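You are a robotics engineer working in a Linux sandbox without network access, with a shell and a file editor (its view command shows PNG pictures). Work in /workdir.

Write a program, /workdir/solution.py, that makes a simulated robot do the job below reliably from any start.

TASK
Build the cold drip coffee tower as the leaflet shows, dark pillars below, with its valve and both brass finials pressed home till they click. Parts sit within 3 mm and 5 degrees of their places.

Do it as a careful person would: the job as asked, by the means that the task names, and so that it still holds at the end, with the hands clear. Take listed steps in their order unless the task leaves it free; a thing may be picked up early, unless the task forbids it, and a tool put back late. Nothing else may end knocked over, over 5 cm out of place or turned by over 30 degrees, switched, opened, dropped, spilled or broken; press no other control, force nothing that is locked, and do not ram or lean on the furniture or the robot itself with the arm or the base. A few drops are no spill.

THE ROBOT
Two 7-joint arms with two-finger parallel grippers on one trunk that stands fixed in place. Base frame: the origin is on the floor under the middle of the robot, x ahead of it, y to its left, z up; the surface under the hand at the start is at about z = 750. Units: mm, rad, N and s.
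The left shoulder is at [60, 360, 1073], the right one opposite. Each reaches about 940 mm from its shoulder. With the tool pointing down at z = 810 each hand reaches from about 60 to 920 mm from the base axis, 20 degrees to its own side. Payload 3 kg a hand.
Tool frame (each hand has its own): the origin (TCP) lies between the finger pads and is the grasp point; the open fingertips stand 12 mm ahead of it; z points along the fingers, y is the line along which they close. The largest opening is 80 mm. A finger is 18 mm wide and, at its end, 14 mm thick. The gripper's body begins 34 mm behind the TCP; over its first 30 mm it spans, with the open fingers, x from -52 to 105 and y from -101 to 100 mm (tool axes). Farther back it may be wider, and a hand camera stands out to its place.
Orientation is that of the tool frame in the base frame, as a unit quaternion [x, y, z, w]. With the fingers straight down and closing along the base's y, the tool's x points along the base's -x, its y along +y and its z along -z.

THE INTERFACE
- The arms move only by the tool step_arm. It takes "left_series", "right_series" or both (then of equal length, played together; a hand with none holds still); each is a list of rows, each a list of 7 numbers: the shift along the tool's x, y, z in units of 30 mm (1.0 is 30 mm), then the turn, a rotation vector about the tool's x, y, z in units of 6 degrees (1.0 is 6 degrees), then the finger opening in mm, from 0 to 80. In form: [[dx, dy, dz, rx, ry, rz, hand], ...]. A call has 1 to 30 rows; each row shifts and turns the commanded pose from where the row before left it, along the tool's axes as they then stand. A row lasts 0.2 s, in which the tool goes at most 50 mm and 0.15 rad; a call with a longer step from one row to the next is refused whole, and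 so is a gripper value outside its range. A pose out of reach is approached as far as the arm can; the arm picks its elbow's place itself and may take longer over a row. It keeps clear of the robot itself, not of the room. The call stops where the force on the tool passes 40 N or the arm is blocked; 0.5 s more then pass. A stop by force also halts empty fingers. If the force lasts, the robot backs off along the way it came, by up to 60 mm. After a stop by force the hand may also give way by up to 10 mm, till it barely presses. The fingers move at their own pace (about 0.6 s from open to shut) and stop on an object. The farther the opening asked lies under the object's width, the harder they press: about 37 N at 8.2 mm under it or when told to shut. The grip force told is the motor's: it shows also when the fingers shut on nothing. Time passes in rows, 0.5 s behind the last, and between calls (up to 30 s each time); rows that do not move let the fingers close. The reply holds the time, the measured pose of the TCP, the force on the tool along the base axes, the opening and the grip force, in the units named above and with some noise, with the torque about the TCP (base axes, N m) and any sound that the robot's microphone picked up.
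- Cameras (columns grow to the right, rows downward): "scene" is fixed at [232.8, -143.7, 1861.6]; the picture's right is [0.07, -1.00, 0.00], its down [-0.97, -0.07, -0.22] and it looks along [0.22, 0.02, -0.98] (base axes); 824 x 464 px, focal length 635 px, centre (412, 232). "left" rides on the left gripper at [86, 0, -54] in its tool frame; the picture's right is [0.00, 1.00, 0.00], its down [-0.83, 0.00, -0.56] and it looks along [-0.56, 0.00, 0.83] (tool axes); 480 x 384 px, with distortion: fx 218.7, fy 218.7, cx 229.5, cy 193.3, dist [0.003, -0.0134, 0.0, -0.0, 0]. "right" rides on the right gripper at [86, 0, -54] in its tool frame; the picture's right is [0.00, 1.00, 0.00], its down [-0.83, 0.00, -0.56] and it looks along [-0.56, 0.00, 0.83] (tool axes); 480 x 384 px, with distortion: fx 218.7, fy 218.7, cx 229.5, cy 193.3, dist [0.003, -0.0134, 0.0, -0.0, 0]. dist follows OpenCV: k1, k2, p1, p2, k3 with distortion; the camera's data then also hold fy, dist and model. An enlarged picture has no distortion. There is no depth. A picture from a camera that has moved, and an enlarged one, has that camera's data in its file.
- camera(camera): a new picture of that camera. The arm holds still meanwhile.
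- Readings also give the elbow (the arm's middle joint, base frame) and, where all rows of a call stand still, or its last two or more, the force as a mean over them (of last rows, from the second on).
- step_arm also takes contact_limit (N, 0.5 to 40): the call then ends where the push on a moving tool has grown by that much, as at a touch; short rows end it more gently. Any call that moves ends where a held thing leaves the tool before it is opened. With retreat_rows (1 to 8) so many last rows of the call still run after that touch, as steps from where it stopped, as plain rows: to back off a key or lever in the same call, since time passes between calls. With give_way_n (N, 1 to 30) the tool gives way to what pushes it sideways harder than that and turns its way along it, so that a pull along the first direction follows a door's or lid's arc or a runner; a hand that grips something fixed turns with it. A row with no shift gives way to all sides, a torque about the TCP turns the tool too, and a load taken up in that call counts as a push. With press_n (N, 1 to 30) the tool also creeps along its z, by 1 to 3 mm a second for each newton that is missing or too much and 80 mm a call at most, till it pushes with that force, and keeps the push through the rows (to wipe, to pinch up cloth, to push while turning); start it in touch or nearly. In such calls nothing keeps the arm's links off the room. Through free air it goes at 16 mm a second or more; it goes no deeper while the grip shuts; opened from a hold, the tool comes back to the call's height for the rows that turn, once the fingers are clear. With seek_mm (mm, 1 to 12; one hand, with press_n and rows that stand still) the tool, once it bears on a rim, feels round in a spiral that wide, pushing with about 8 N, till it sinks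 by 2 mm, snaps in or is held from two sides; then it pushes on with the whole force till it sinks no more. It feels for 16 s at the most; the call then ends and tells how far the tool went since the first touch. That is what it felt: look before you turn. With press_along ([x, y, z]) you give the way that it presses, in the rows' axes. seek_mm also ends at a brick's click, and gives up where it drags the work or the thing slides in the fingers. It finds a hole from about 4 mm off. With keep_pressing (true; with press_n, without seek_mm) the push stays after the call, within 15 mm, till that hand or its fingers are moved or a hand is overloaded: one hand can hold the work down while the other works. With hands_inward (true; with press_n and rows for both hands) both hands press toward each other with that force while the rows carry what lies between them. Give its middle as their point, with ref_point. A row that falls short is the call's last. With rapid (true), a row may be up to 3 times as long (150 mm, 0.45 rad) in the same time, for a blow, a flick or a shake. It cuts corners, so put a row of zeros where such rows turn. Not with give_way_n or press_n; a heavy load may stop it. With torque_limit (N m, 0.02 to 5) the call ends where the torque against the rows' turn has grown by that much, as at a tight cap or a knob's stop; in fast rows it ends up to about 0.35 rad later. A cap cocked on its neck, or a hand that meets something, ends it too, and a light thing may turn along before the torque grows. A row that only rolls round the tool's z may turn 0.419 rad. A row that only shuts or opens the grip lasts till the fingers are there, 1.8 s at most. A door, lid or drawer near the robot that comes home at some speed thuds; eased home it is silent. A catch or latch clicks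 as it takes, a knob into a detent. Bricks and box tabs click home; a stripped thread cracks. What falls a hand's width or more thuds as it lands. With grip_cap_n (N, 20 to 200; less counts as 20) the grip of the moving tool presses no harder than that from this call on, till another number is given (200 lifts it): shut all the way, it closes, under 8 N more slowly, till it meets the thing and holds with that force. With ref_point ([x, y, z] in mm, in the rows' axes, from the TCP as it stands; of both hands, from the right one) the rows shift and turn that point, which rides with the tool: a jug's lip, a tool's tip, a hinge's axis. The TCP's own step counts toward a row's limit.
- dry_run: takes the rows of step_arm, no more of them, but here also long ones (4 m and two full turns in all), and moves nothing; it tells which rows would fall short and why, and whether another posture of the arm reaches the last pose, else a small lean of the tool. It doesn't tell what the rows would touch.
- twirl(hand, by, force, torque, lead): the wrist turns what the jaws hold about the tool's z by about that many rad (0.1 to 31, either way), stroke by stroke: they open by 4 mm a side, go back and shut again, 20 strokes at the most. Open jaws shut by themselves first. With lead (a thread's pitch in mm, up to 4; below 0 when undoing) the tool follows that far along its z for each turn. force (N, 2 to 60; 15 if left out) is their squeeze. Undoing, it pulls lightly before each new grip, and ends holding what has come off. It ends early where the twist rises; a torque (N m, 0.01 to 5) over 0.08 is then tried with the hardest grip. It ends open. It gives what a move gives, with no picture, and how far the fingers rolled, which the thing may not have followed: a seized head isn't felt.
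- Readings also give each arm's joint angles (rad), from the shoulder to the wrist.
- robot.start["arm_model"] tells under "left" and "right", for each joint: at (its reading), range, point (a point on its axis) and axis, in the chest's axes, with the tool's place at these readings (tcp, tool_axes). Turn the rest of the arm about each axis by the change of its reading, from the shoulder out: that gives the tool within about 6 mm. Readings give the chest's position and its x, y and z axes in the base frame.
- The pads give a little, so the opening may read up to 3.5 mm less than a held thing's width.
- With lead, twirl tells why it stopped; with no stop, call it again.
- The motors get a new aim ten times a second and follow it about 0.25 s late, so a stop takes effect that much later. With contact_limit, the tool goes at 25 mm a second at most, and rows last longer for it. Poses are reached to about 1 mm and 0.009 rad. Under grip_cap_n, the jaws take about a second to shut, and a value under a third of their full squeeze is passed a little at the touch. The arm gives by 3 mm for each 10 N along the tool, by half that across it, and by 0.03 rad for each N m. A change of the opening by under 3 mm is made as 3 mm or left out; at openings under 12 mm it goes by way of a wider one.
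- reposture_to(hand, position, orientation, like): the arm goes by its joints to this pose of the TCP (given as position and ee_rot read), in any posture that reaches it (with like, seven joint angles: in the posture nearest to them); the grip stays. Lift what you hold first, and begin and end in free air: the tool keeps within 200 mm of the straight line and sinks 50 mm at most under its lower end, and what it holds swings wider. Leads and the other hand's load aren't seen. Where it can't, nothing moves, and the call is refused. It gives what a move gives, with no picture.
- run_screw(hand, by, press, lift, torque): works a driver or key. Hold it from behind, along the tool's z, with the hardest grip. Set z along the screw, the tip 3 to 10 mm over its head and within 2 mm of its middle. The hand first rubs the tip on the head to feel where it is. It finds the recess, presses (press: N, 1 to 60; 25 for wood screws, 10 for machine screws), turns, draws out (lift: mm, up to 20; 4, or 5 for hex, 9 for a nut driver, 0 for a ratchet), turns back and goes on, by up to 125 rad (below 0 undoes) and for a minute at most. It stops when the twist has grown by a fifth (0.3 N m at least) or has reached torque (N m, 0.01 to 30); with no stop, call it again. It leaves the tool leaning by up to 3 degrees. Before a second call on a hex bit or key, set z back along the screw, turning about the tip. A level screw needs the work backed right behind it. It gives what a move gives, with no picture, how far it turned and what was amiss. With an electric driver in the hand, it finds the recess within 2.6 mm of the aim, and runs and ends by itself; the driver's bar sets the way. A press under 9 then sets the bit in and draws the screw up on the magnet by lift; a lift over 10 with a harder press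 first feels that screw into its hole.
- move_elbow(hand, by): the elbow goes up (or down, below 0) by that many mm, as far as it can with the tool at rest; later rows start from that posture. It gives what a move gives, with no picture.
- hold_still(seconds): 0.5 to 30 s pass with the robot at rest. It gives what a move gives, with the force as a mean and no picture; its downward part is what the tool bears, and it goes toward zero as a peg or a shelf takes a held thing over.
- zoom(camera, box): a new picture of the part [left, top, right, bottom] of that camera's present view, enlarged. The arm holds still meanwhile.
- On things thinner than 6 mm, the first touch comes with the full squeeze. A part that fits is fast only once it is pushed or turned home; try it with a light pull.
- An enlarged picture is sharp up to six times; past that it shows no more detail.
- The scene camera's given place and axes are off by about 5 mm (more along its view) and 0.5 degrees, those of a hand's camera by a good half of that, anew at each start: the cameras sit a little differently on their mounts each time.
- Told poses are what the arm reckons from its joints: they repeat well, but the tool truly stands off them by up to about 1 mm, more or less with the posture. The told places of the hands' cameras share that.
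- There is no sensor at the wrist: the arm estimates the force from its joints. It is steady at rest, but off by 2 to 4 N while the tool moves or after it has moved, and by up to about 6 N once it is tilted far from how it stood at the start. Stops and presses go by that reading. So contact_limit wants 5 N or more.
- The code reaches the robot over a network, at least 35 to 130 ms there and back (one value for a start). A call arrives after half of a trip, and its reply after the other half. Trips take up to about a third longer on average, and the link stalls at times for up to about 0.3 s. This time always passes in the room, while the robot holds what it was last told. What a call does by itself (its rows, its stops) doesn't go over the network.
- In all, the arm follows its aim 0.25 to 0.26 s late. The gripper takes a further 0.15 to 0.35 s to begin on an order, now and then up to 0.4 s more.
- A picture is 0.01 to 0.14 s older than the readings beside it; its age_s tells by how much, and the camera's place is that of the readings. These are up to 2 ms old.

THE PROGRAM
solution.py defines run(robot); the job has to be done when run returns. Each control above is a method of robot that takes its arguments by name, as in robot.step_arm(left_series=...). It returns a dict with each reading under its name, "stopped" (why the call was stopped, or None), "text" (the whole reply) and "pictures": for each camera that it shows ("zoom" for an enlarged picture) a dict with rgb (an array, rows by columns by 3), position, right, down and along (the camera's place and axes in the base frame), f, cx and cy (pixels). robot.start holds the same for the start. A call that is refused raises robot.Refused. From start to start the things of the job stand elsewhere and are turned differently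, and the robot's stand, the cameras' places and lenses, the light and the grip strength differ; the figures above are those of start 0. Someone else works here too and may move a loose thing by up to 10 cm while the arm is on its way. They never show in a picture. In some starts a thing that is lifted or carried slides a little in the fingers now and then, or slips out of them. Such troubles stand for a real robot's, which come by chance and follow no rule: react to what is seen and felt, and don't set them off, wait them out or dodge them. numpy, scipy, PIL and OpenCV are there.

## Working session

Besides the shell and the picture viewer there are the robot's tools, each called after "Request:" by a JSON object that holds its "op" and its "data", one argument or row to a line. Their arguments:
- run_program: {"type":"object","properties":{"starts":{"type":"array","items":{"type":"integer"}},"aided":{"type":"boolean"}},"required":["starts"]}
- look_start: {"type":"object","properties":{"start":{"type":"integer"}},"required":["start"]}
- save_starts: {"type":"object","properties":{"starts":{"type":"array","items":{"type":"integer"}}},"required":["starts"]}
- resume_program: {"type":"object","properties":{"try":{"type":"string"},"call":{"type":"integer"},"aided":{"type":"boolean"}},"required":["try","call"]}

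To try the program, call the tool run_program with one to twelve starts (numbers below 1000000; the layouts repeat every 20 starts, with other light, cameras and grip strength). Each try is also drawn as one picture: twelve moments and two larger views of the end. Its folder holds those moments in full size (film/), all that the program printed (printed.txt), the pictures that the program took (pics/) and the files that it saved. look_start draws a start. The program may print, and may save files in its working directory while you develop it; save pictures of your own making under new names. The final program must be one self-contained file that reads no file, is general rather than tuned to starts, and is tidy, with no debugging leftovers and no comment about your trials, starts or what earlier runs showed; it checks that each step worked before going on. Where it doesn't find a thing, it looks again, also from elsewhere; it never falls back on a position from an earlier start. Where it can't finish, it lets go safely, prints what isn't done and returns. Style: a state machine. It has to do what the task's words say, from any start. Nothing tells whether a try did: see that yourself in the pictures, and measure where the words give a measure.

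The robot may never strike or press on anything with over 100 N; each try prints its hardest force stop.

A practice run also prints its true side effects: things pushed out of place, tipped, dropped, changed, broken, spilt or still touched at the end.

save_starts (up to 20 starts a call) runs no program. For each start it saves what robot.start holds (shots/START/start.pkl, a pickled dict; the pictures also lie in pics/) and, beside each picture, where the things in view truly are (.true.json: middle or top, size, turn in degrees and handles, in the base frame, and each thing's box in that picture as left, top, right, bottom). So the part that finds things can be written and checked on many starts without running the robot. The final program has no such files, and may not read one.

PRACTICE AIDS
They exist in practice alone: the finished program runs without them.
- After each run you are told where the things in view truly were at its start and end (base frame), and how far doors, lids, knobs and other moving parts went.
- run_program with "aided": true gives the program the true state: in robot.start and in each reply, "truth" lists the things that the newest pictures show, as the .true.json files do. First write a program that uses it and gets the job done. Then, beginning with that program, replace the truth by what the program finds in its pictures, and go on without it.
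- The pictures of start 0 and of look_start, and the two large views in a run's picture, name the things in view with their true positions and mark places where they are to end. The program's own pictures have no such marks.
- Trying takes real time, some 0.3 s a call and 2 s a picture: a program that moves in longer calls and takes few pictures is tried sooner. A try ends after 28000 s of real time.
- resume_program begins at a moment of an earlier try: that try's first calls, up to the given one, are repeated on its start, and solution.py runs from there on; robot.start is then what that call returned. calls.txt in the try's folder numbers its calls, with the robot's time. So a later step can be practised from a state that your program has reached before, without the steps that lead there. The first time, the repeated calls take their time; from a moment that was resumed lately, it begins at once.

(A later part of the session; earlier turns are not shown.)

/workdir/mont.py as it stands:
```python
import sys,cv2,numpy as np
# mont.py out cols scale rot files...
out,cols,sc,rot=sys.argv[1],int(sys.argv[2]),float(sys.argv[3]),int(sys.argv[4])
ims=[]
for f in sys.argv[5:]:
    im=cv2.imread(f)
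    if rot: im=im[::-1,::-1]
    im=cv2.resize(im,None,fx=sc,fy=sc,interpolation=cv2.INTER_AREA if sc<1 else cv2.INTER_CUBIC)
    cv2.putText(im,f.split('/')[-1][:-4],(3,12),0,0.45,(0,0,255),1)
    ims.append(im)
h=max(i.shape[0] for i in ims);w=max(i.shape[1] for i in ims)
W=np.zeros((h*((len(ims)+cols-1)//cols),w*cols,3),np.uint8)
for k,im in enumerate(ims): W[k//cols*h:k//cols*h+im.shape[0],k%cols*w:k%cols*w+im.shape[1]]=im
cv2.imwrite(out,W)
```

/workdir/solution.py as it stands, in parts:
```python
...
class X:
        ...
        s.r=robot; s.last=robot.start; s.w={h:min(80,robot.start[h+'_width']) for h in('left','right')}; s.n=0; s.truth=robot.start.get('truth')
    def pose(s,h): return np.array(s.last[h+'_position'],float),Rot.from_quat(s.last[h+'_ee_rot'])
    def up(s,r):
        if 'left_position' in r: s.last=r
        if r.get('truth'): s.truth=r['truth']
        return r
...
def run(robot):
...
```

View /workdir/v/a.png

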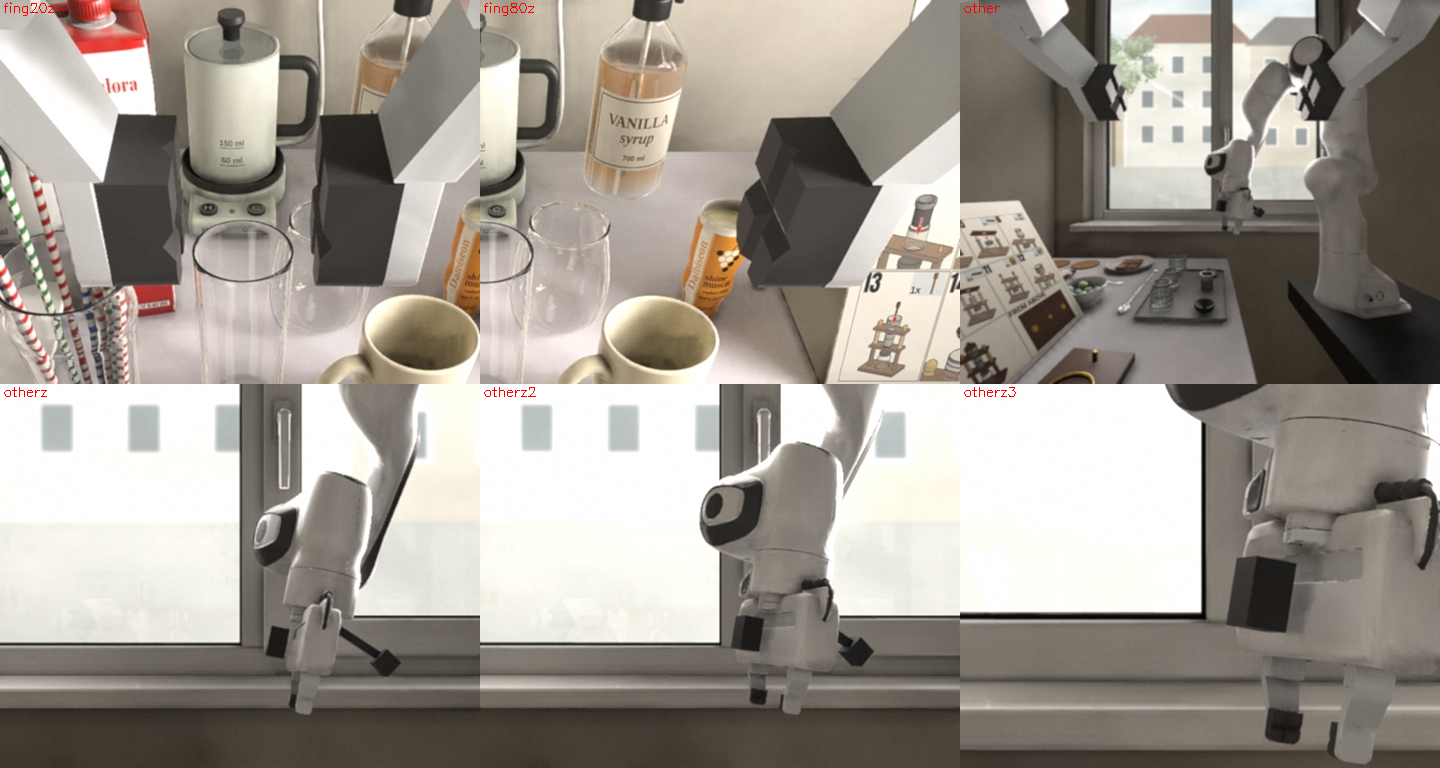

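```bash
cd /workdir/runs/005_start0; grep  '^right_' printed.txt | head -8;  head -c 1500 printed.txt | head -3; wc printed.txt; grep -v '^still\|^right_[cft]\|^left' printed.txt | head -20|cut -c1-150; python3 ../../mont.py ../../v/a.png 6 0.6 1 left_foot_{0,2,4,6,8}.png right_foot_0.png left_{valve,fin,spreader,pale,dark,deck}_0.png right_carafe_{0,1,2,3,4}.png left_wide.png
```

```text
right_carafe_5 err [89.4 42.6 48.1] [-0.095 -0.567 -0.592]
right_catcher_0 err [-70.8  44.4  12.7] [-0.124 -0.269 -0.04 ]
right_catcher_1 err [-47.6  88.9  13.8] [-0.233 -0.196 -0.898]
right_catcher_2 err [-40.4  -2.2  13.2] [ 0.006 -0.266  0.713]
right_catcher_3 err [-26.8   9.3  -6.9] [-0.03   0.048 -0.026]
right_catcher_4 err [-54.5 -60.5 -31.4] [0.185 0.267 0.356]
right_catcher_5 err [76.8  8.3 37.7] [-0.023 -0.587 -0.469]
right_cylinder_0 err [111.  -88.3  45.7] [-0.044 -0.253  0.06 ]
left_valve_0 err [-0.6  0.7  1.5] [0.008 0.002 0.002]
left_valve_3 err [-34.1  18.  -16. ] [-0.076  0.163 -0.352]
left_valve_4 err [-60.7 -50.8 -39.5] [0.084 0.395 0.048]
  56  527 3649 printed.txt
[ 420.3  449.7 1099.1]
0.3 323.4 [420.3, 449.6, 1099.1] [0.003, 1.0, -0.001, -0.001] [0.9, 1.7, -1.5]
0.3 324.2 [420.3, 449.6, 1099.1] [0.003, 1.0, -0.001, -0.001] [0.8, 1.5, -1.5]
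0.3 325.0 [419.3, 449.7, 1099.1] [0.003, 1.0, -0.001, -0.001] [1.5, 1.4, -1.4]
0.3 325.8 [419.3, 449.7, 1099.1] [0.003, 1.0, -0.001, -0.001] [1.2, 1.5, -1.4]
-0.3 326.6 [419.3, 449.7, 1099.0] [0.003, 1.0, -0.001, -0.001] [1.4, 1.3, -1.2]
-0.3 327.3 [419.3, 449.7, 1099.0] [0.003, 1.0, -0.001, -0.001] [1.3, 1.5, -1.3]
-0.3 328.1 [420.4, 449.6, 1099.2] [0.003, 1.0, -0.001, -0.001] [1.5, 1.7, -1.3]
1 328.9 [419.4, 449.8, 1099.2] [0.003, 1.0, -0.002, -0.001] [1.5, 1.7, -1.6]
1 329.7 [418.4, 449.6, 1099.2] [0.003, 1.0, -0.002, -0.001] [1.2, 1.3, -1.9]
-1 330.5 [419.5, 449.5, 1099.2] [0.003, 1.0, -0.001, -0.001] [0.5, 1.6, -2.0]
-1 331.3 [420.3, 449.4, 1099.1] [0.003, 1.0, -0.001, -0.001] [0.9, 1.9, -2.1]
30 332.1 [390.8, 450.3, 1099.0] [0.003, 1.0, -0.002, 0.0] [0.7, 2.6, -0.2]
-30 332.9 [420.3, 449.2, 1099.4] [0.002, 1.0, -0.002, -0.001] [0.1, 1.9, -0.9]
334.5 [420.0, 449.7, 1099.4] [0.002, 1.0, -0.002, 0.001] [-0.5, 2.8, -0.6]
```

View /workdir/v/a.png

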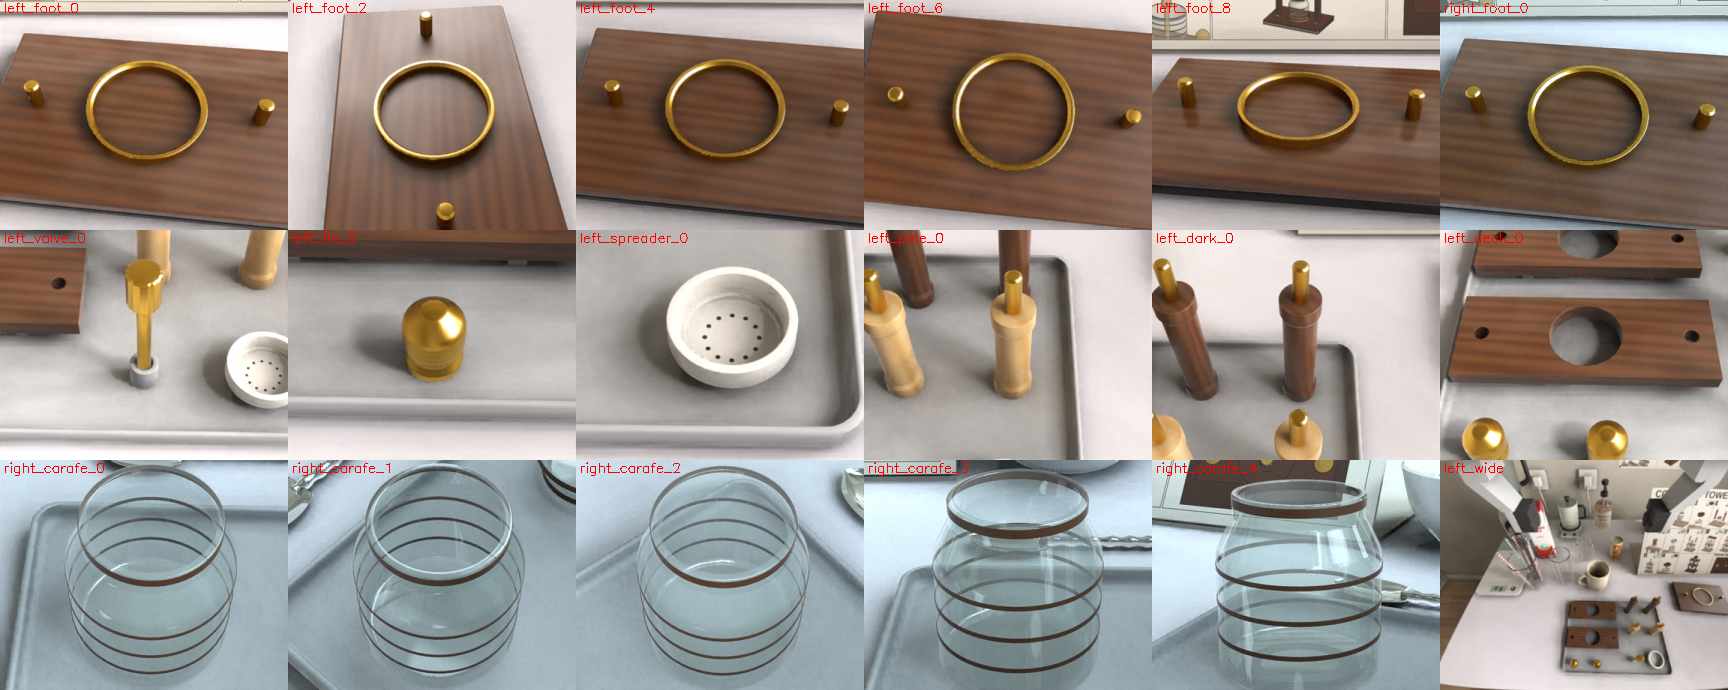

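```bash
cd /workdir
cat > p_geo.py <<'E'
import cv2
import numpy as np
from scipy.spatial.transform import Rotation

UP = np.array([0.0, 0.0, 1.0])


# --------------------------------------------------------------------------
# Frames
# --------------------------------------------------------------------------

def frame(place=(0, 0, 0), turn=(0, 0, 0)):
    """A 4x4 frame from a place and a rotation vector or matrix."""
    result = np.eye(4)
    turn = np.asarray(turn, float)
    result[:3, :3] = turn if turn.ndim == 2 else Rotation.from_rotvec(turn).as_matrix()
    result[:3, 3] = place
    return result


def inverse(pose):
    return frame(-pose[:3, :3].T @ pose[:3, 3], pose[:3, :3].T)


def carry(pose, points):
    return np.asarray(points, float) @ pose[:3, :3].T + pose[:3, 3]


def shifted(pose, by):
    return frame(by) @ pose


def turn_of(pose):
    return Rotation.from_matrix(pose[:3, :3]).as_rotvec()


def yaw_of(pose):
    return np.arctan2(pose[1, 0], pose[0, 0])


def tilt_of(pose):
    return np.degrees(np.arccos(np.clip(pose[2, 2], -1, 1)))


def unit(vectors):
    return vectors / np.maximum(np.linalg.norm(vectors, axis=-1, keepdims=True), 1e-9)


def wrapped(angle, period=2 * np.pi):
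    return (angle + period / 2) % period - period / 2


# --------------------------------------------------------------------------
# Solids: each tells its outline as seen from an eye, and what it hides
# --------------------------------------------------------------------------

def circle(radius, z, step, at=(0, 0)):
    count = int(np.clip(2 * np.pi * radius / step, 12, 120))
    angles = (np.arange(count) + 0.5) * 2 * np.pi / count
    out = np.stack([np.cos(angles), np.sin(angles), 0 * angles], 1)
    return out * radius + [at[0], at[1], z], np.cross(UP, out), out


def line(start, end, step):
    start, end = np.asarray(start, float), np.asarray(end, float)
    count = max(1, int(np.linalg.norm(end - start) / step))
    along = (np.arange(count)[:, None] + 0.5) / count
    return start + along * (end - start), np.tile(unit(end - start), (count, 1))


class Turned:
    """A turned solid. Its profile runs from the axis at the bottom outward and round to the top."""

    def __init__(self, stuff, profile, at=(0, 0)):
        self.stuff = stuff
        self.profile = np.array(profile, float)
        self.at = np.array([at[0], at[1], 0.0])
        self.run = np.diff(self.profile, axis=0)
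        self.normals = unit(self.run[:, ::-1] * [1, -1])

    def outline(self, eye, step):
        """Yields points, tangents, the outward normals, and a weight."""
        eye = eye - self.at
        for k in range(1, len(self.profile) - 1):
            radius, z = self.profile[k]
            before, after = self.normals[k - 1], self.normals[k]
            convex = before[0] * after[1] - before[1] * after[0] > 0
            points, tangents, out = circle(radius, z, step)
            facing = [np.sum((out * n[0] + UP * n[1]) * (eye - points), 1) > 0 for n in (before, after)]
            normals = unit(out * (before + after)[0] + UP * (before + after)[1])
            if convex:
                rim = facing[0] ^ facing[1]
                yield points[rim] + self.at, tangents[rim], normals[rim], 1.0
            if before @ after < 0.5 and convex and self.stuff != "brass":
                crease = facing[0] & facing[1]
                yield points[crease] + self.at, tangents[crease], normals[crease], 0.4
        reach, bearing = np.hypot(eye[0], eye[1]), np.arctan2(eye[1], eye[0])
        for low, high, normal in zip(self.profile, self.profile[1:], self.normals):
            if normal[0] < 0.3 or np.linalg.norm(high - low) < 2:
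                continue
            cosine = (normal @ low - normal[1] * eye[2]) / max(normal[0] * reach, 1e-6)
            if abs(cosine) < 1:
                for angle in bearing + np.arccos(cosine) * np.array([-1, 1]):
                    out = np.array([np.cos(angle), np.sin(angle), 0])
                    points, tangents = line(out * low[0] + UP * low[1], out * high[0] + UP * high[1], step)
                    yield points + self.at, tangents, np.tile(out * normal[0] + UP * normal[1], (len(points), 1)), 1.0

    def hides(self, points, eye):
        start, way = points - self.at, eye - points
        hidden = np.zeros(len(points), bool)
        flat_way, flat_start = np.sum(way[:, :2] ** 2, 1), np.sum(start[:, :2] ** 2, 1)
        mixed = np.sum(way[:, :2] * start[:, :2], 1)
        with np.errstate(all="ignore"):
            for (r0, z0), (r1, z1) in zip(self.profile, self.profile[1:]):
                if z0 == z1:
                    t = (z0 - start[:, 2]) / way[:, 2]
                    radius = np.sqrt(flat_start + 2 * mixed * t + flat_way * t * t)
                    hidden |= (t > 0) & (t < 1) & ((radius - r0) * (radius - r1) <= 0)
                    continue
                slope = (r1 - r0) / (z1 - z0)
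                here, rate = r0 + slope * (start[:, 2] - z0), slope * way[:, 2]
                a, b, c = flat_way - rate ** 2, mixed - here * rate, flat_start - here ** 2
                for sign in (-1, 1):
                    t = (-b + sign * np.sqrt(b * b - a * c)) / a
                    z = start[:, 2] + t * way[:, 2]
                    hidden |= (t > 0) & (t < 1) & ((z - z0) * (z - z1) <= 0)
        return hidden

    def skin(self, step):
        """Yields points of the surface with their normals."""
        for low, high, normal in zip(self.profile, self.profile[1:], self.normals):
            if np.linalg.norm(high - low) > 2:
                for radius, z in line(low, high, step)[0]:
                    points, _, out = circle(radius, z, step)
                    yield points + self.at, out * normal[0] + UP * normal[1]


class Board:
    """A block with upright round holes, given as (x, radius)."""

    def __init__(self, stuff, low, high, holes=()):
        self.stuff, self.holes = stuff, holes
        self.low, self.high = np.array(low, float), np.array(high, float)

    def outline(self, eye, step):
        ends = np.array([self.low, self.high])
        for axis in range(3):
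            one, two = (axis + 1) % 3, (axis + 2) % 3
            for i, j in ((0, 0), (0, 1), (1, 0), (1, 1)):
                edge, normal = ends.copy(), np.zeros(3)
                edge[:, one], edge[:, two] = ends[i, one], ends[j, two]
                normal[one], normal[two] = 2 * i - 1, 2 * j - 1
                faces = int(np.sum(normal * (eye - edge[0]) > 0))
                if faces:
                    points, tangents = line(*edge, 2 * step)
                    yield points, tangents, np.tile(unit(normal), (len(points), 1)), 1.0 if faces == 1 else 0.4
        for x, radius in self.holes:
            for z, side in ((self.low[2], -1), (self.high[2], 1)):
                points, tangents, out = circle(radius, z, step, (x, 0))
                yield points, tangents, unit(UP * side - out), 1.0

    def hides(self, points, eye):
        way = eye - points
        way[np.abs(way) < 1e-9] = 1e-9
        cuts = np.stack([(self.low - points) / way, (self.high - points) / way])
        enter, leave = np.maximum(cuts.min(0).max(1), 0), np.minimum(cuts.max(0).min(1), 1)
        hidden = enter < leave
        for x, radius in self.holes:
            inside = [np.linalg.norm((points + way * t[:, None])[:, :2] - [x, 0], axis=1) < radius
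                      for t in (enter, leave)]
            hidden &= ~(inside[0] & inside[1])
        return hidden

    def skin(self, step):
        x, y = np.meshgrid(*(np.arange(self.low[k] + 3, self.high[k] - 2, 2 * step) for k in (0, 1)))
        solid = np.ones(x.shape, bool)
        for at, radius in self.holes:
            solid &= np.hypot(x - at, y) > radius + 2
        for z, side in ((self.low[2], -1), (self.high[2], 1)):
            points = np.stack([x[solid], y[solid], np.full(solid.sum(), z)], 1)
            yield points, np.tile(UP * side, (len(points), 1))


class Bands:
    """The painted bands of a clear glass, given as (radius, lower edge, upper edge)."""

    def __init__(self, stuff, bands):
        self.stuff, self.bands = stuff, bands

    def outline(self, eye, step):
        for radius, low, high in self.bands:
            for z, side in ((low, -1), (high, 1)):
                points, tangents, out = circle(radius, z, 1.5 * step)
                broad = np.abs(np.sum(out * unit(eye - points), 1)) > 0.15
                yield points[broad], tangents[broad], np.tile(UP * side, (broad.sum(), 1)), 1.0

    def hides(self, points, eye):
        return np.zeros(len(points), bool)

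    def skin(self, step):
        for radius, low, high in self.bands:
            if high - low > 2:
                points, _, out = circle(radius, (low + high) / 2, step)
                yield points, out


class Shape:
    """A part, made of solids, with its origin in the middle of its underside."""

    def __init__(self, *solids):
        self.solids = solids

    def hides(self, pose, points, eye):
        back = inverse(pose)
        points, eye = carry(back, points), carry(back, eye)
        return np.any([solid.hides(points, eye) for solid in self.solids], 0)

    def outline(self, pose, eye, step, others=()):
        """The visible edges: points, tangents, outward normals, weights and stuffs."""
        own_eye = carry(inverse(pose), eye)
        pieces = [(*piece, solid.stuff) for solid in self.solids for piece in solid.outline(own_eye, step)]
        points, tangents, normals = (np.concatenate([p[k] for p in pieces]) @ pose[:3, :3].T for k in range(3))
        points += pose[:3, 3]
        weights, stuffs = (np.concatenate([np.full(len(p[0]), p[k]) for p in pieces]) for k in (3, 4))
        seen = np.ones(len(points), bool)
        for shape, place in ((self, pose), *others):
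            seen &= ~shape.hides(place, points + 0.15 * normals, eye)
        return points[seen], tangents[seen], normals[seen], weights[seen], stuffs[seen]

    def skin(self, pose, eye, step, others=()):
        """For each solid, its stuff and the points of its surface that face the eye."""
        for solid in self.solids:
            pieces = list(solid.skin(step))
            points = carry(pose, np.concatenate([p[0] for p in pieces]))
            normals = np.concatenate([p[1] for p in pieces]) @ pose[:3, :3].T
            seen = np.sum(normals * unit(eye - points), 1) > 0.3
            for shape, place in ((self, pose), *others):
                seen &= ~shape.hides(place, points + 0.3 * normals, eye)
            yield solid.stuff, points[seen]
E
cat > dv.py <<'E'
# dev helpers
import pickle,sys,glob,json
exec(open('/workdir/p_geo.py').read())
def camT(d): 
    M=np.stack([d['right'],d['down'],d['along']],1); u,_,vt=np.linalg.svd(M); return frame(d['position'],u@vt)
def side(f,P,H,W,sc=8,D=None):
    """rectify onto the vertical plane through P facing the camera, with grid"""
    d=pickle.load(open(f,'rb')); T=camT(d)
    if D is not None: T=T@D
    P=np.array(P,float); a=P-T[:3,3]; a[2]=0; a=unit(a); r=np.cross(a,UP)
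    xs=np.arange(-W,W,1/sc); zs=np.arange(H,-6,-1/sc)
    G=P+xs[None,:,None]*r+zs[:,None,None]*UP
    c=carry(inverse(T),G.reshape(-1,3)); uv=(c[:,:2]/c[:,2:]*d['f']+[d['cx']-.5,d['cy']-.5]).reshape(len(zs),len(xs),2).astype('f4')
    im=cv2.remap(d['rgb'][...,::-1].copy(),uv[...,0],uv[...,1],cv2.INTER_CUBIC)
    for z in range(0,int(H),5):
        y=int((H-z)*sc); 
        for x in range(-int(W)//5*5,int(W),5): cv2.circle(im,(int((x+W)*sc),y),1,(255,0,255) if x and z%10==0 or not x else (255,200,0),-1)
        if z%10==0: cv2.putText(im,str(z),(0,y),0,.4,(0,0,255))
    return im
def sheet(ims,out,cols):
    h=max(i.shape[0] for i in ims);w=max(i.shape[1] for i in ims)
    W=np.zeros((h*((len(ims)+cols-1)//cols),w*cols,3),np.uint8)
    for k,im in enumerate(ims): W[k//cols*h:k//cols*h+im.shape[0],k%cols*w:k%cols*w+im.shape[1]]=im
    cv2.imwrite(out,W)
E
cat > t1.py <<'E'
from dv import *
r='runs/004_start12/'
ims=[side(r+'s_carafe.pkl',[635,-235,754],70,34,7),side(r+'s_cylinder.pkl',[634,-335,754],70,34,7),side(r+'s2_tank.pkl',[632,-439,754],70,34,7),side(r+'s_filter.pkl',[530,-333,754],70,34,7),
side(r+'s_catcher.pkl',[531,-233,754],70,34,7),side(r+'s_spre.pkl',[518,141,754],70,34,7),side(r+'s_fin.pkl',[495,304,754],35,17,14),side(r+'s_valve.pkl',[514.5,205,754],95,20,5.3)]
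sheet(ims,'v/a.png',4)
E
python3 t1.py
```

```text
(no output)
```

View /workdir/v/a.png

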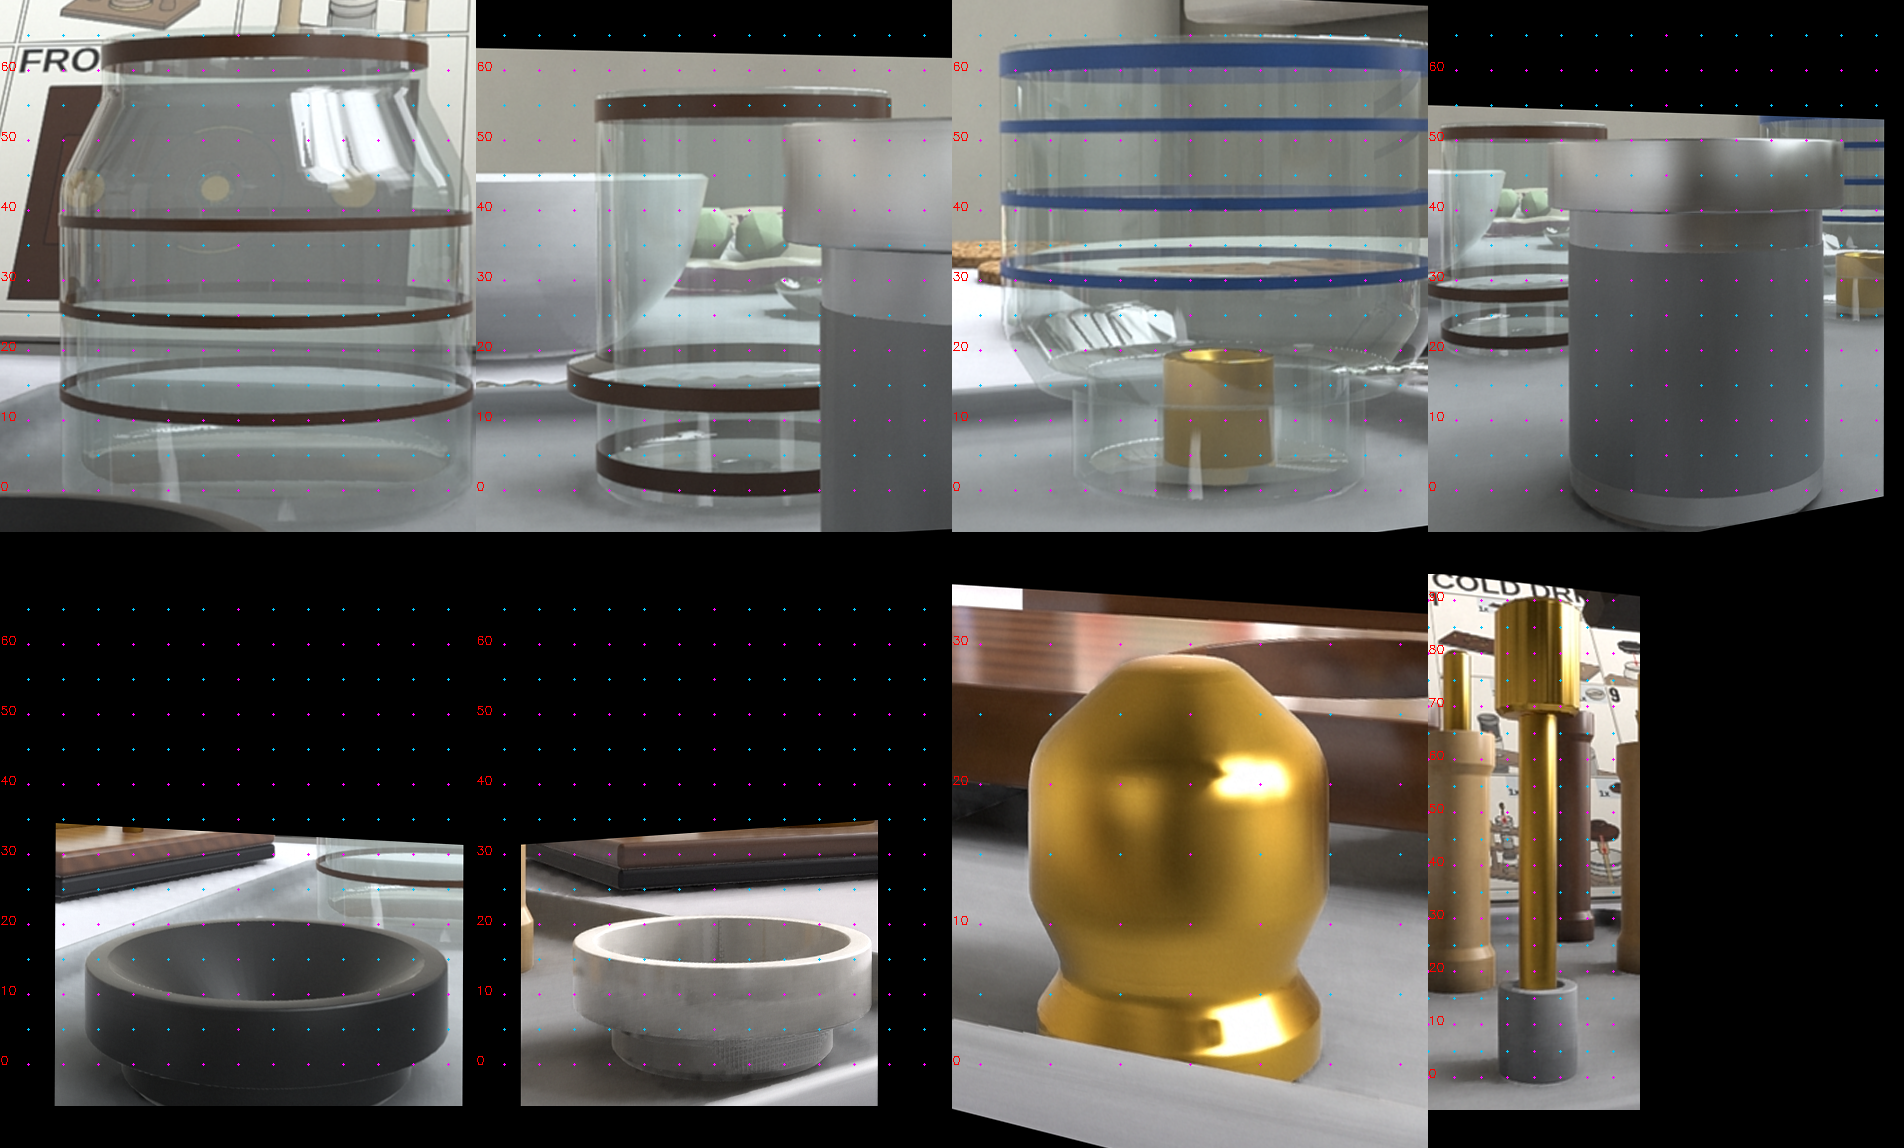

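```bash
cd /workdir; cat > p_kit.py <<'E'


# --------------------------------------------------------------------------
# The kit (mm)
# --------------------------------------------------------------------------

PEG_X = 62.0
FOOT_TOP = 18.0


def peg(low, high, x=0.0):
    return Turned("brass", [(4, low), (4, high - 1.2), (2.8, high), (0, high)], (x, 0))


def pillar(stuff, length):
    return Shape(Turned(stuff, [(0, 0), (11, 0), (11, 8), (10, 11), (10, length - 13), (11, length - 10),
                                (11, length), (0, length)]), peg(length, length + 22))


FOOT = Shape(Board("wood", (-88, -56, 7), (88, 56, FOOT_TOP)),
             Turned("brass", [(33, 18), (33, 23), (31, 23), (30, 22), (30, 18)]),
             peg(FOOT_TOP, 32, -PEG_X), peg(FOOT_TOP, 32, PEG_X))
DECK = Shape(Board("wood", (-76, -28.5, 0), (76, 28.5, 10), [(-PEG_X, 4.7), (0, 21.5), (PEG_X, 4.7)]))
DARK = pillar("wood", 94)
PALE = pillar("pale", 74)
CARAFE = Shape(Bands("paint", [(29.2, 13, 14.5), (29.2, 25.3, 26.8), (29.2, 37.8, 39.3), (23.2, 60.3, 63.5)]))
CYLINDER = Shape(Bands("paint", [(21.2, 2, 5), (25.2, 14, 17), (21.2, 52.5, 55.5)]))
TANK = Shape(Bands("blue", [(31.2, 30, 31.5), (31.2, 40, 41.5), (31.2, 50, 51.5), (31.2, 58.3, 61.5)]),
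             Turned("brass", [(0, 2), (7.8, 2), (7.8, 18), (5.5, 18), (4, 16.5), (4, 4), (0, 4)]))
CATCHER = Shape(Turned("black", [(5, 0), (20, 0), (20, 6), (25, 6), (25, 16), (22, 16), (5, 2), (5, 0)]))
FILTER = Shape(Turned("steel", [(0, 0), (18, 0), (18, 39), (21, 39), (21, 49), (16.8, 49), (16.8, 2), (0, 2)]))
SPREADER = Shape(Turned("white", [(0, 0), (15.7, 0), (15.7, 6), (21, 6), (21, 16), (17.8, 16), (17.8, 7),
                                  (14, 7), (14, 2), (0, 2)]))
FINIAL = Shape(Turned("brass", [(0, 0), (10, 0), (10, 2.5), (8.3, 5.5), (10.5, 10), (10.5, 19.5), (8.5, 23.5),
                                (3.5, 27), (0, 27)]))
VALVE = Shape(Turned("brass", [(0, 0), (3.5, 0), (3.5, 66), (7, 66), (7.8, 67), (7.8, 85), (7, 86), (0, 86)]))
COVER = Shape(Turned("wood", [(8.5, 0), (27, 0), (27, 5), (31, 5), (31, 9), (14, 13), (14, 23), (8.5, 23), (8.5, 0)]))
E
cat > p_vis.py <<'E'


# --------------------------------------------------------------------------
# Seeing: the outlines of the kit's shapes are matched to the edges in pictures
# --------------------------------------------------------------------------

class View:
    """A picture with the frame of the camera that took it."""

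    def __init__(self, picture, mount):
        left, _, right = np.linalg.svd(np.stack([picture[k] for k in ("right", "down", "along")], 1))
        self.told = frame(picture["position"], left @ right)
        self.remount(mount)
        self.f = picture["f"]
        self.centre = np.array([picture["cx"], picture["cy"]]) - 0.5
        self.rgb = cv2.GaussianBlur(picture["rgb"].astype(np.float32), (0, 0), 0.8)
        self.size = np.array(self.rgb.shape[1::-1])
        red, green, blue = np.moveaxis(self.rgb, 2, 0)
        total = red + green + blue + 45
        self.tones = np.dstack([np.log(total), 4 * (green - blue) / total, 4 * (red - green) / total])

    def remount(self, mount):
        self.pose = self.told @ mount
        self.eye = self.pose[:3, 3]

    def local(self, points):
        return (points - self.eye) @ self.pose[:3, :3]

    def project(self, points):
        local = self.local(points)
        return local[..., :2] / np.maximum(local[..., 2:], 1) * self.f + self.centre

    def shows(self, pixels, margin=3):
        return np.all((pixels >= margin) & (pixels <= self.size - 1 - margin), -1)

    def grain(self, point):
        """The width of a pixel at this point."""
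        return max(self.local(point)[2], 20) / self.f

    def across(self, points, tangents):
        """Where edges lie in the picture, and the directions square to them."""
        pixels = self.project(points)
        return pixels, unit(self.project(points + 0.1 * tangents) - pixels)[:, ::-1] * [1, -1]

    def find_edges(self, points, tangents, reach):
        """For each model edge: how far off (mm) the picture's edge is, its strength, and the way it lies."""
        pixels, normals = self.across(points, tangents)
        local = self.local(points)
        ways = np.column_stack([normals, -np.sum(normals * local[:, :2], 1) / local[:, 2]]) @ self.pose[:3, :3].T
        grain = local[:, 2] / self.f
        span = int(np.clip(reach / np.median(grain), 2, 40)) + 3
        steps = np.arange(-span, span + 1)
        lines = pixels[:, None] + steps[:, None] * normals[:, None]
        along = 1.5 * normals[:, None, ::-1] * [1, -1]
        tones = sum(cv2.remap(self.tones, (lines + k * along).astype(np.float32), None, cv2.INTER_LINEAR,
                              borderMode=cv2.BORDER_REPLICATE) for k in (-1, 0, 1)) / 3
        slope = np.linalg.norm(tones[:, 2:] - tones[:, :-2], axis=2)
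        before, here, after = slope[:, :-2], slope[:, 1:-1], slope[:, 2:]
        near = np.exp(-0.5 * (steps[2:-2] / (0.7 * (span - 2))) ** 2)
        merit = np.where((here >= before) & (here > after), np.sqrt(here) * near, 0)
        best = np.arange(len(points)), merit.argmax(1)
        bend = np.minimum(before[best] - 2 * here[best] + after[best], -1e-9)
        offset = steps[2:-2][best[1]] + np.clip(0.5 * (before[best] - after[best]) / bend, -0.5, 0.5)
        strength = np.where(merit[best] > 0, here[best], 0)
        return offset * grain, np.clip((strength - 0.02) / 0.06, 0, 1), ways


def edge_matches(view, shape, pose, reach, others=()):
    """Points of the outline, the ways square to it, the offsets to the picture's edges, weights, and the fit."""
    grain = view.grain(pose[:3, 3])
    points, tangents, _, weights, _ = shape.outline(pose, view.eye, max(0.8, 5 * grain), others)
    shown = view.shows(view.project(points), 5)
    if shown.sum() < 12:
        return np.zeros((0, 3)), np.zeros((0, 3)), np.zeros(0), np.zeros(0), 0.0
    points, tangents, weights = points[shown], tangents[shown], weights[shown]
    offsets, strength, ways = view.find_edges(points, tangents, reach)
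    close = strength / (1 + (offsets / (0.25 + grain)) ** 4)
    trust = weights * strength / (1 + (offsets / (0.35 * reach + 0.5 * grain)) ** 2)
    return points, ways, offsets, trust, float(np.average(close, weights=weights))


def settle(views, shape, pose, slack, others=(), reaches=(2.5, 1.5, 1.0, 0.6, 0.6), prior=None, axes=np.eye(3)):
    """Moves a shape till its outline lies on the pictures' edges; returns its pose and how well it fits (0..1).

    slack tells how far it may be from the prior pose: three shifts (mm) and three turns (rad) along the axes."""
    prior = pose if prior is None else prior
    both = np.kron(np.eye(2), axes)
    stiffness = both @ np.diag(1 / np.maximum(slack, 1e-4) ** 2) @ both.T
    fit = 0.0
    for reach in reaches:
        strayed = np.r_[pose[:3, 3] - prior[:3, 3], turn_of(pose @ inverse(prior))]
        matrix, pull, fits = stiffness.copy(), -stiffness @ strayed, []
        for view in views:
            points, ways, offsets, trust, fit = edge_matches(view, shape, pose, reach, others)
            rows = np.hstack([ways, np.cross(points - pose[:3, 3], ways)])
            matrix += 4 * rows.T @ (rows * trust[:, None])
            pull += 4 * rows.T @ (trust * offsets)
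            fits.append(fit)
        step, fit = np.linalg.solve(matrix, pull), float(np.mean(fits))
        pose = frame(pose[:3, 3] + step[:3], frame(turn=step[3:])[:3, :3] @ pose[:3, :3])
    return pose, fit


def edge_maps(view, blur):
    """How clearly an edge of each of eight directions passes by each pixel."""
    tones = cv2.GaussianBlur(view.tones, (0, 0), 0.7)
    dx, dy = (cv2.Sobel(tones, cv2.CV_32F, k, 1 - k) / 4 for k in (1, 0))
    xx, xy, yy = np.sum(dx * dx, 2), np.sum(dx * dy, 2), np.sum(dy * dy, 2)
    power = np.sqrt(xx + yy)
    angle = 0.5 * np.arctan2(2 * xy, xx - yy)
    clear = np.clip((power - 0.02) / 0.08, 0, 1) * (power / (cv2.dilate(power, np.ones((3, 3))) + 1e-6)) ** 4
    size = 2 * int(round(blur)) + 1
    spread = cv2.getStructuringElement(cv2.MORPH_ELLIPSE, (size, size))
    maps = []
    for k in range(8):
        aligned = clear * np.cos(angle - k * np.pi / 8) ** 8
        maps.append(cv2.GaussianBlur(cv2.dilate(aligned.astype(np.float32), spread), (0, 0), 0.3 + 0.5 * blur))
    maps = np.array(maps)
    return maps - 0.7 * cv2.GaussianBlur(maps.mean(0), (0, 0), 3 + 2 * blur)


def sweep(view, maps, shape, pose, shifts, others=(), most=160):
    """How well the shape's outline meets edges when it is moved by each of the shifts."""
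    step = max(2.0, 4 * view.grain(pose[:3, 3]))
    points, tangents, _, weights, _ = shape.outline(pose, view.eye, step, others)
    if len(points) < 8:
        return np.zeros(len(shifts))
    keep = np.linspace(0, len(points) - 1, min(most, len(points))).astype(int)
    points, weights = points[keep], weights[keep]
    normals = view.across(points, tangents[keep])[1]
    bins = np.round(np.arctan2(normals[:, 1], normals[:, 0]) * 8 / np.pi).astype(int) % 8
    pixels = view.project(points + shifts[:, None])
    shown = view.shows(pixels)
    columns, rows = np.moveaxis(np.clip(pixels + 0.5, 0, view.size - 1).astype(int), 2, 0)
    return (maps[bins, rows, columns] * shown) @ weights / np.maximum(shown @ weights, 0.7 * weights.sum())


def grid(reach, step, axes=np.eye(3)[:2]):
    """Shifts within a square, along two axes."""
    ticks = np.arange(-np.floor(reach / step), np.floor(reach / step) + 1) * step
    return np.stack(np.meshgrid(ticks, ticks), -1).reshape(-1, 2) @ axes


def calibrate(views, shape, pose, mount, height_slack=0.5):
    """Finds how the camera truly sits on its mount, from pictures of a shape that stands on the table."""
    level = pose[2, 3]
    stiffness = 1 / np.array([50, 50, height_slack, 0.003, 0.003, 1, 4, 4, 4, 0.01, 0.01, 0.01]) ** 2
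    for reach in (1.5, 1.0, 0.6, 0.6):
        strayed = np.r_[0, 0, pose[2, 3] - level, np.cross(UP, pose[:3, 2])[:2], 0, mount[:3, 3], turn_of(mount)]
        matrix, pull = np.diag(stiffness), -stiffness * strayed
        for view in views:
            view.remount(mount)
            start = pose
            if reach > 1:
                start = match(view, shape, pose, 6, [9, 9, 9, 0.01, 0.01, 0.03])[0]
            points, ways, offsets, trust, _ = edge_matches(view, shape, start, reach)
            offsets = offsets + np.sum(ways * (points - carry(pose @ inverse(start), points)), 1)
            own = ways @ view.pose[:3, :3]
            rows = np.hstack([ways, np.cross(points - pose[:3, 3], ways), -own, -np.cross(view.local(points), own)])
            matrix += rows.T @ (rows * trust[:, None])
            pull += rows.T @ (trust * offsets)
        step = np.linalg.solve(matrix, pull)
        pose = frame(pose[:3, 3] + step[:3], frame(turn=step[3:6])[:3, :3] @ pose[:3, :3])
        mount = mount @ frame(step[6:9], step[9:])
    return pose, mount


def match(view, shape, pose, reach, slack, others=(), yaws=(0,)):
    """Finds a shape that stands within reach of a pose, at that height."""
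    step = max(0.7, reach / 20, view.grain(pose[:3, 3]))
    maps = edge_maps(view, 0.6 * step / view.grain(pose[:3, 3]))
    shifts = grid(reach, step)
    poses = [pose @ frame(turn=UP * yaw) for yaw in yaws]
    scores = np.array([sweep(view, maps, shape, p, shifts, others) for p in poses])
    turn, shift = np.unravel_index(scores.argmax(), scores.shape)
    return settle([view], shape, shifted(poses[turn], shifts[shift]), slack, others)
E
cat >> dv.py <<'E'
exec(open('/workdir/p_kit.py').read()); exec(open('/workdir/p_vis.py').read())
def load(f,mount=np.eye(4)): return View(pickle.load(open(f,'rb')),mount)
def draw(view,shape,pose,others=(),sc=1,im=None,txt=''):
    if im is None: im=cv2.resize(view.rgb.astype('u1')[...,::-1].copy(),None,fx=sc,fy=sc,interpolation=cv2.INTER_CUBIC)
    p,t,_,w,_=shape.outline(pose,view.eye,max(.8,5*view.grain(pose[:3,3])),others)
    for (u,v),k in zip((view.project(p)+.5)*sc-.5,w):
        if -9<u<3000 and -9<v<3000: cv2.circle(im,(int(u*16),int(v*16)),12,(0,255,0) if k>.9 else (255,0,255),-1,cv2.LINE_AA,4)
    cv2.putText(im,txt,(3,14),0,.5,(0,0,255),1)
    return im
def stand(x,y,z,yaw=0): return frame((x,y,z),UP*np.radians(yaw))
E
cat > t2.py <<'E'
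from dv import *
import time
r='runs/005_start0/'
ims=[];M={}
for h in ('left','right'):
    V=[load(r+f'{h}_foot_{k}.pkl') for k in range(11)]
    t=time.time()
    pose,m=calibrate(V,FOOT,stand(611,-44,750,-96),np.eye(4),5)
    print(h,pose[:3,3].round(2),np.degrees(turn_of(pose)).round(2),m[:3,3].round(2),np.degrees(turn_of(m)).round(3),time.time()-t)
    M[h]=m
    for k,v in enumerate(V):
        v.remount(m); p,f=settle([v],FOOT,pose,[9,9,.01,0,0,.1]);p2,f=settle([v],FOOT,pose,[9,9,9,0,0,.1]); print(k,(p[:3,3]-pose[:3,3]).round(2),(p2[:3,3]-pose[:3,3]).round(2),round(f,2))
        if h=='left' and k in(0,8): ims.append(draw(v,FOOT,p2,sc=2))
pickle.dump(M,open('m0.pkl','wb'))
sheet(ims,'v/a.png',2)
E
python3 t2.py
```

```text
left [611.66 -43.89 747.83] [-1.800e-01 -4.000e-02 -9.567e+01] [ 0.6  -1.73  2.16] [-0.202  0.135  0.012] 1.8168723583221436
0 [-0.12 -0.14 -0.  ] [-0.06 -0.13 -0.11] 0.81
1 [-0.01  0.15 -0.  ] [ 0.1  -0.02 -0.26] 0.85
2 [-0.11 -0.05 -0.  ] [-0.16 -0.29 -0.23] 0.88
3 [ 0.08  0.   -0.  ] [ 0.13  0.09 -0.11] 0.82
4 [-0.31 -0.53 -0.  ] [-0.24 -0.5  -0.11] 0.81
5 [ 0.08  0.08 -0.  ] [ 0.1  -0.07 -0.19] 0.82
6 [ 0.1   0.06 -0.  ] [ 0.17  0.08 -0.87] 0.79
7 [ 0.07 -0.08 -0.  ] [ 0.07 -0.29 -0.6 ] 0.82
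8 [-0.13  0.1   0.  ] [-1.21 -0.08  0.87] 0.81
9 [0.16 0.06 0.  ] [-0.03  0.38  0.3 ] 0.83
10 [0.12 0.   0.  ] [-0.92 -0.54  1.03] 0.8
right [610.62 -45.02 746.48] [ -0.14  -0.27 -95.41] [ 2.51 -0.8   1.36] [-0.497 -0.262  0.072] 1.5822303295135498
0 [-0.27 -0.22 -0.  ] [ 0.31 -0.16 -0.56] 0.79
1 [ 0.02 -0.33 -0.  ] [ 0.1  -0.11 -0.31] 0.8
2 [ 0.2  -0.14 -0.  ] [ 0.19  0.03 -0.23] 0.85
3 [ 0.01  0.04 -0.  ] [ 0.12 -0.1  -0.22] 0.85
4 [-0.05 -0.3   0.  ] [-0.35 -0.3   0.45] 0.82
5 [-0.1   0.08 -0.  ] [-0.    0.76 -0.96] 0.86
6 [-0.1  -0.04  0.  ] [-0.15 -0.05  0.3 ] 0.8
7 [0.09 0.04 0.  ] [0.08 0.04 0.11] 0.81
8 [-0.28  0.05  0.  ] [-1.62 -0.01  1.13] 0.81
9 [-0.17  0.15 -0.  ] [ 0.15  0.8  -0.53] 0.81
10 [-0.06  0.23  0.  ] [-0.5   0.53  0.41] 0.77
```

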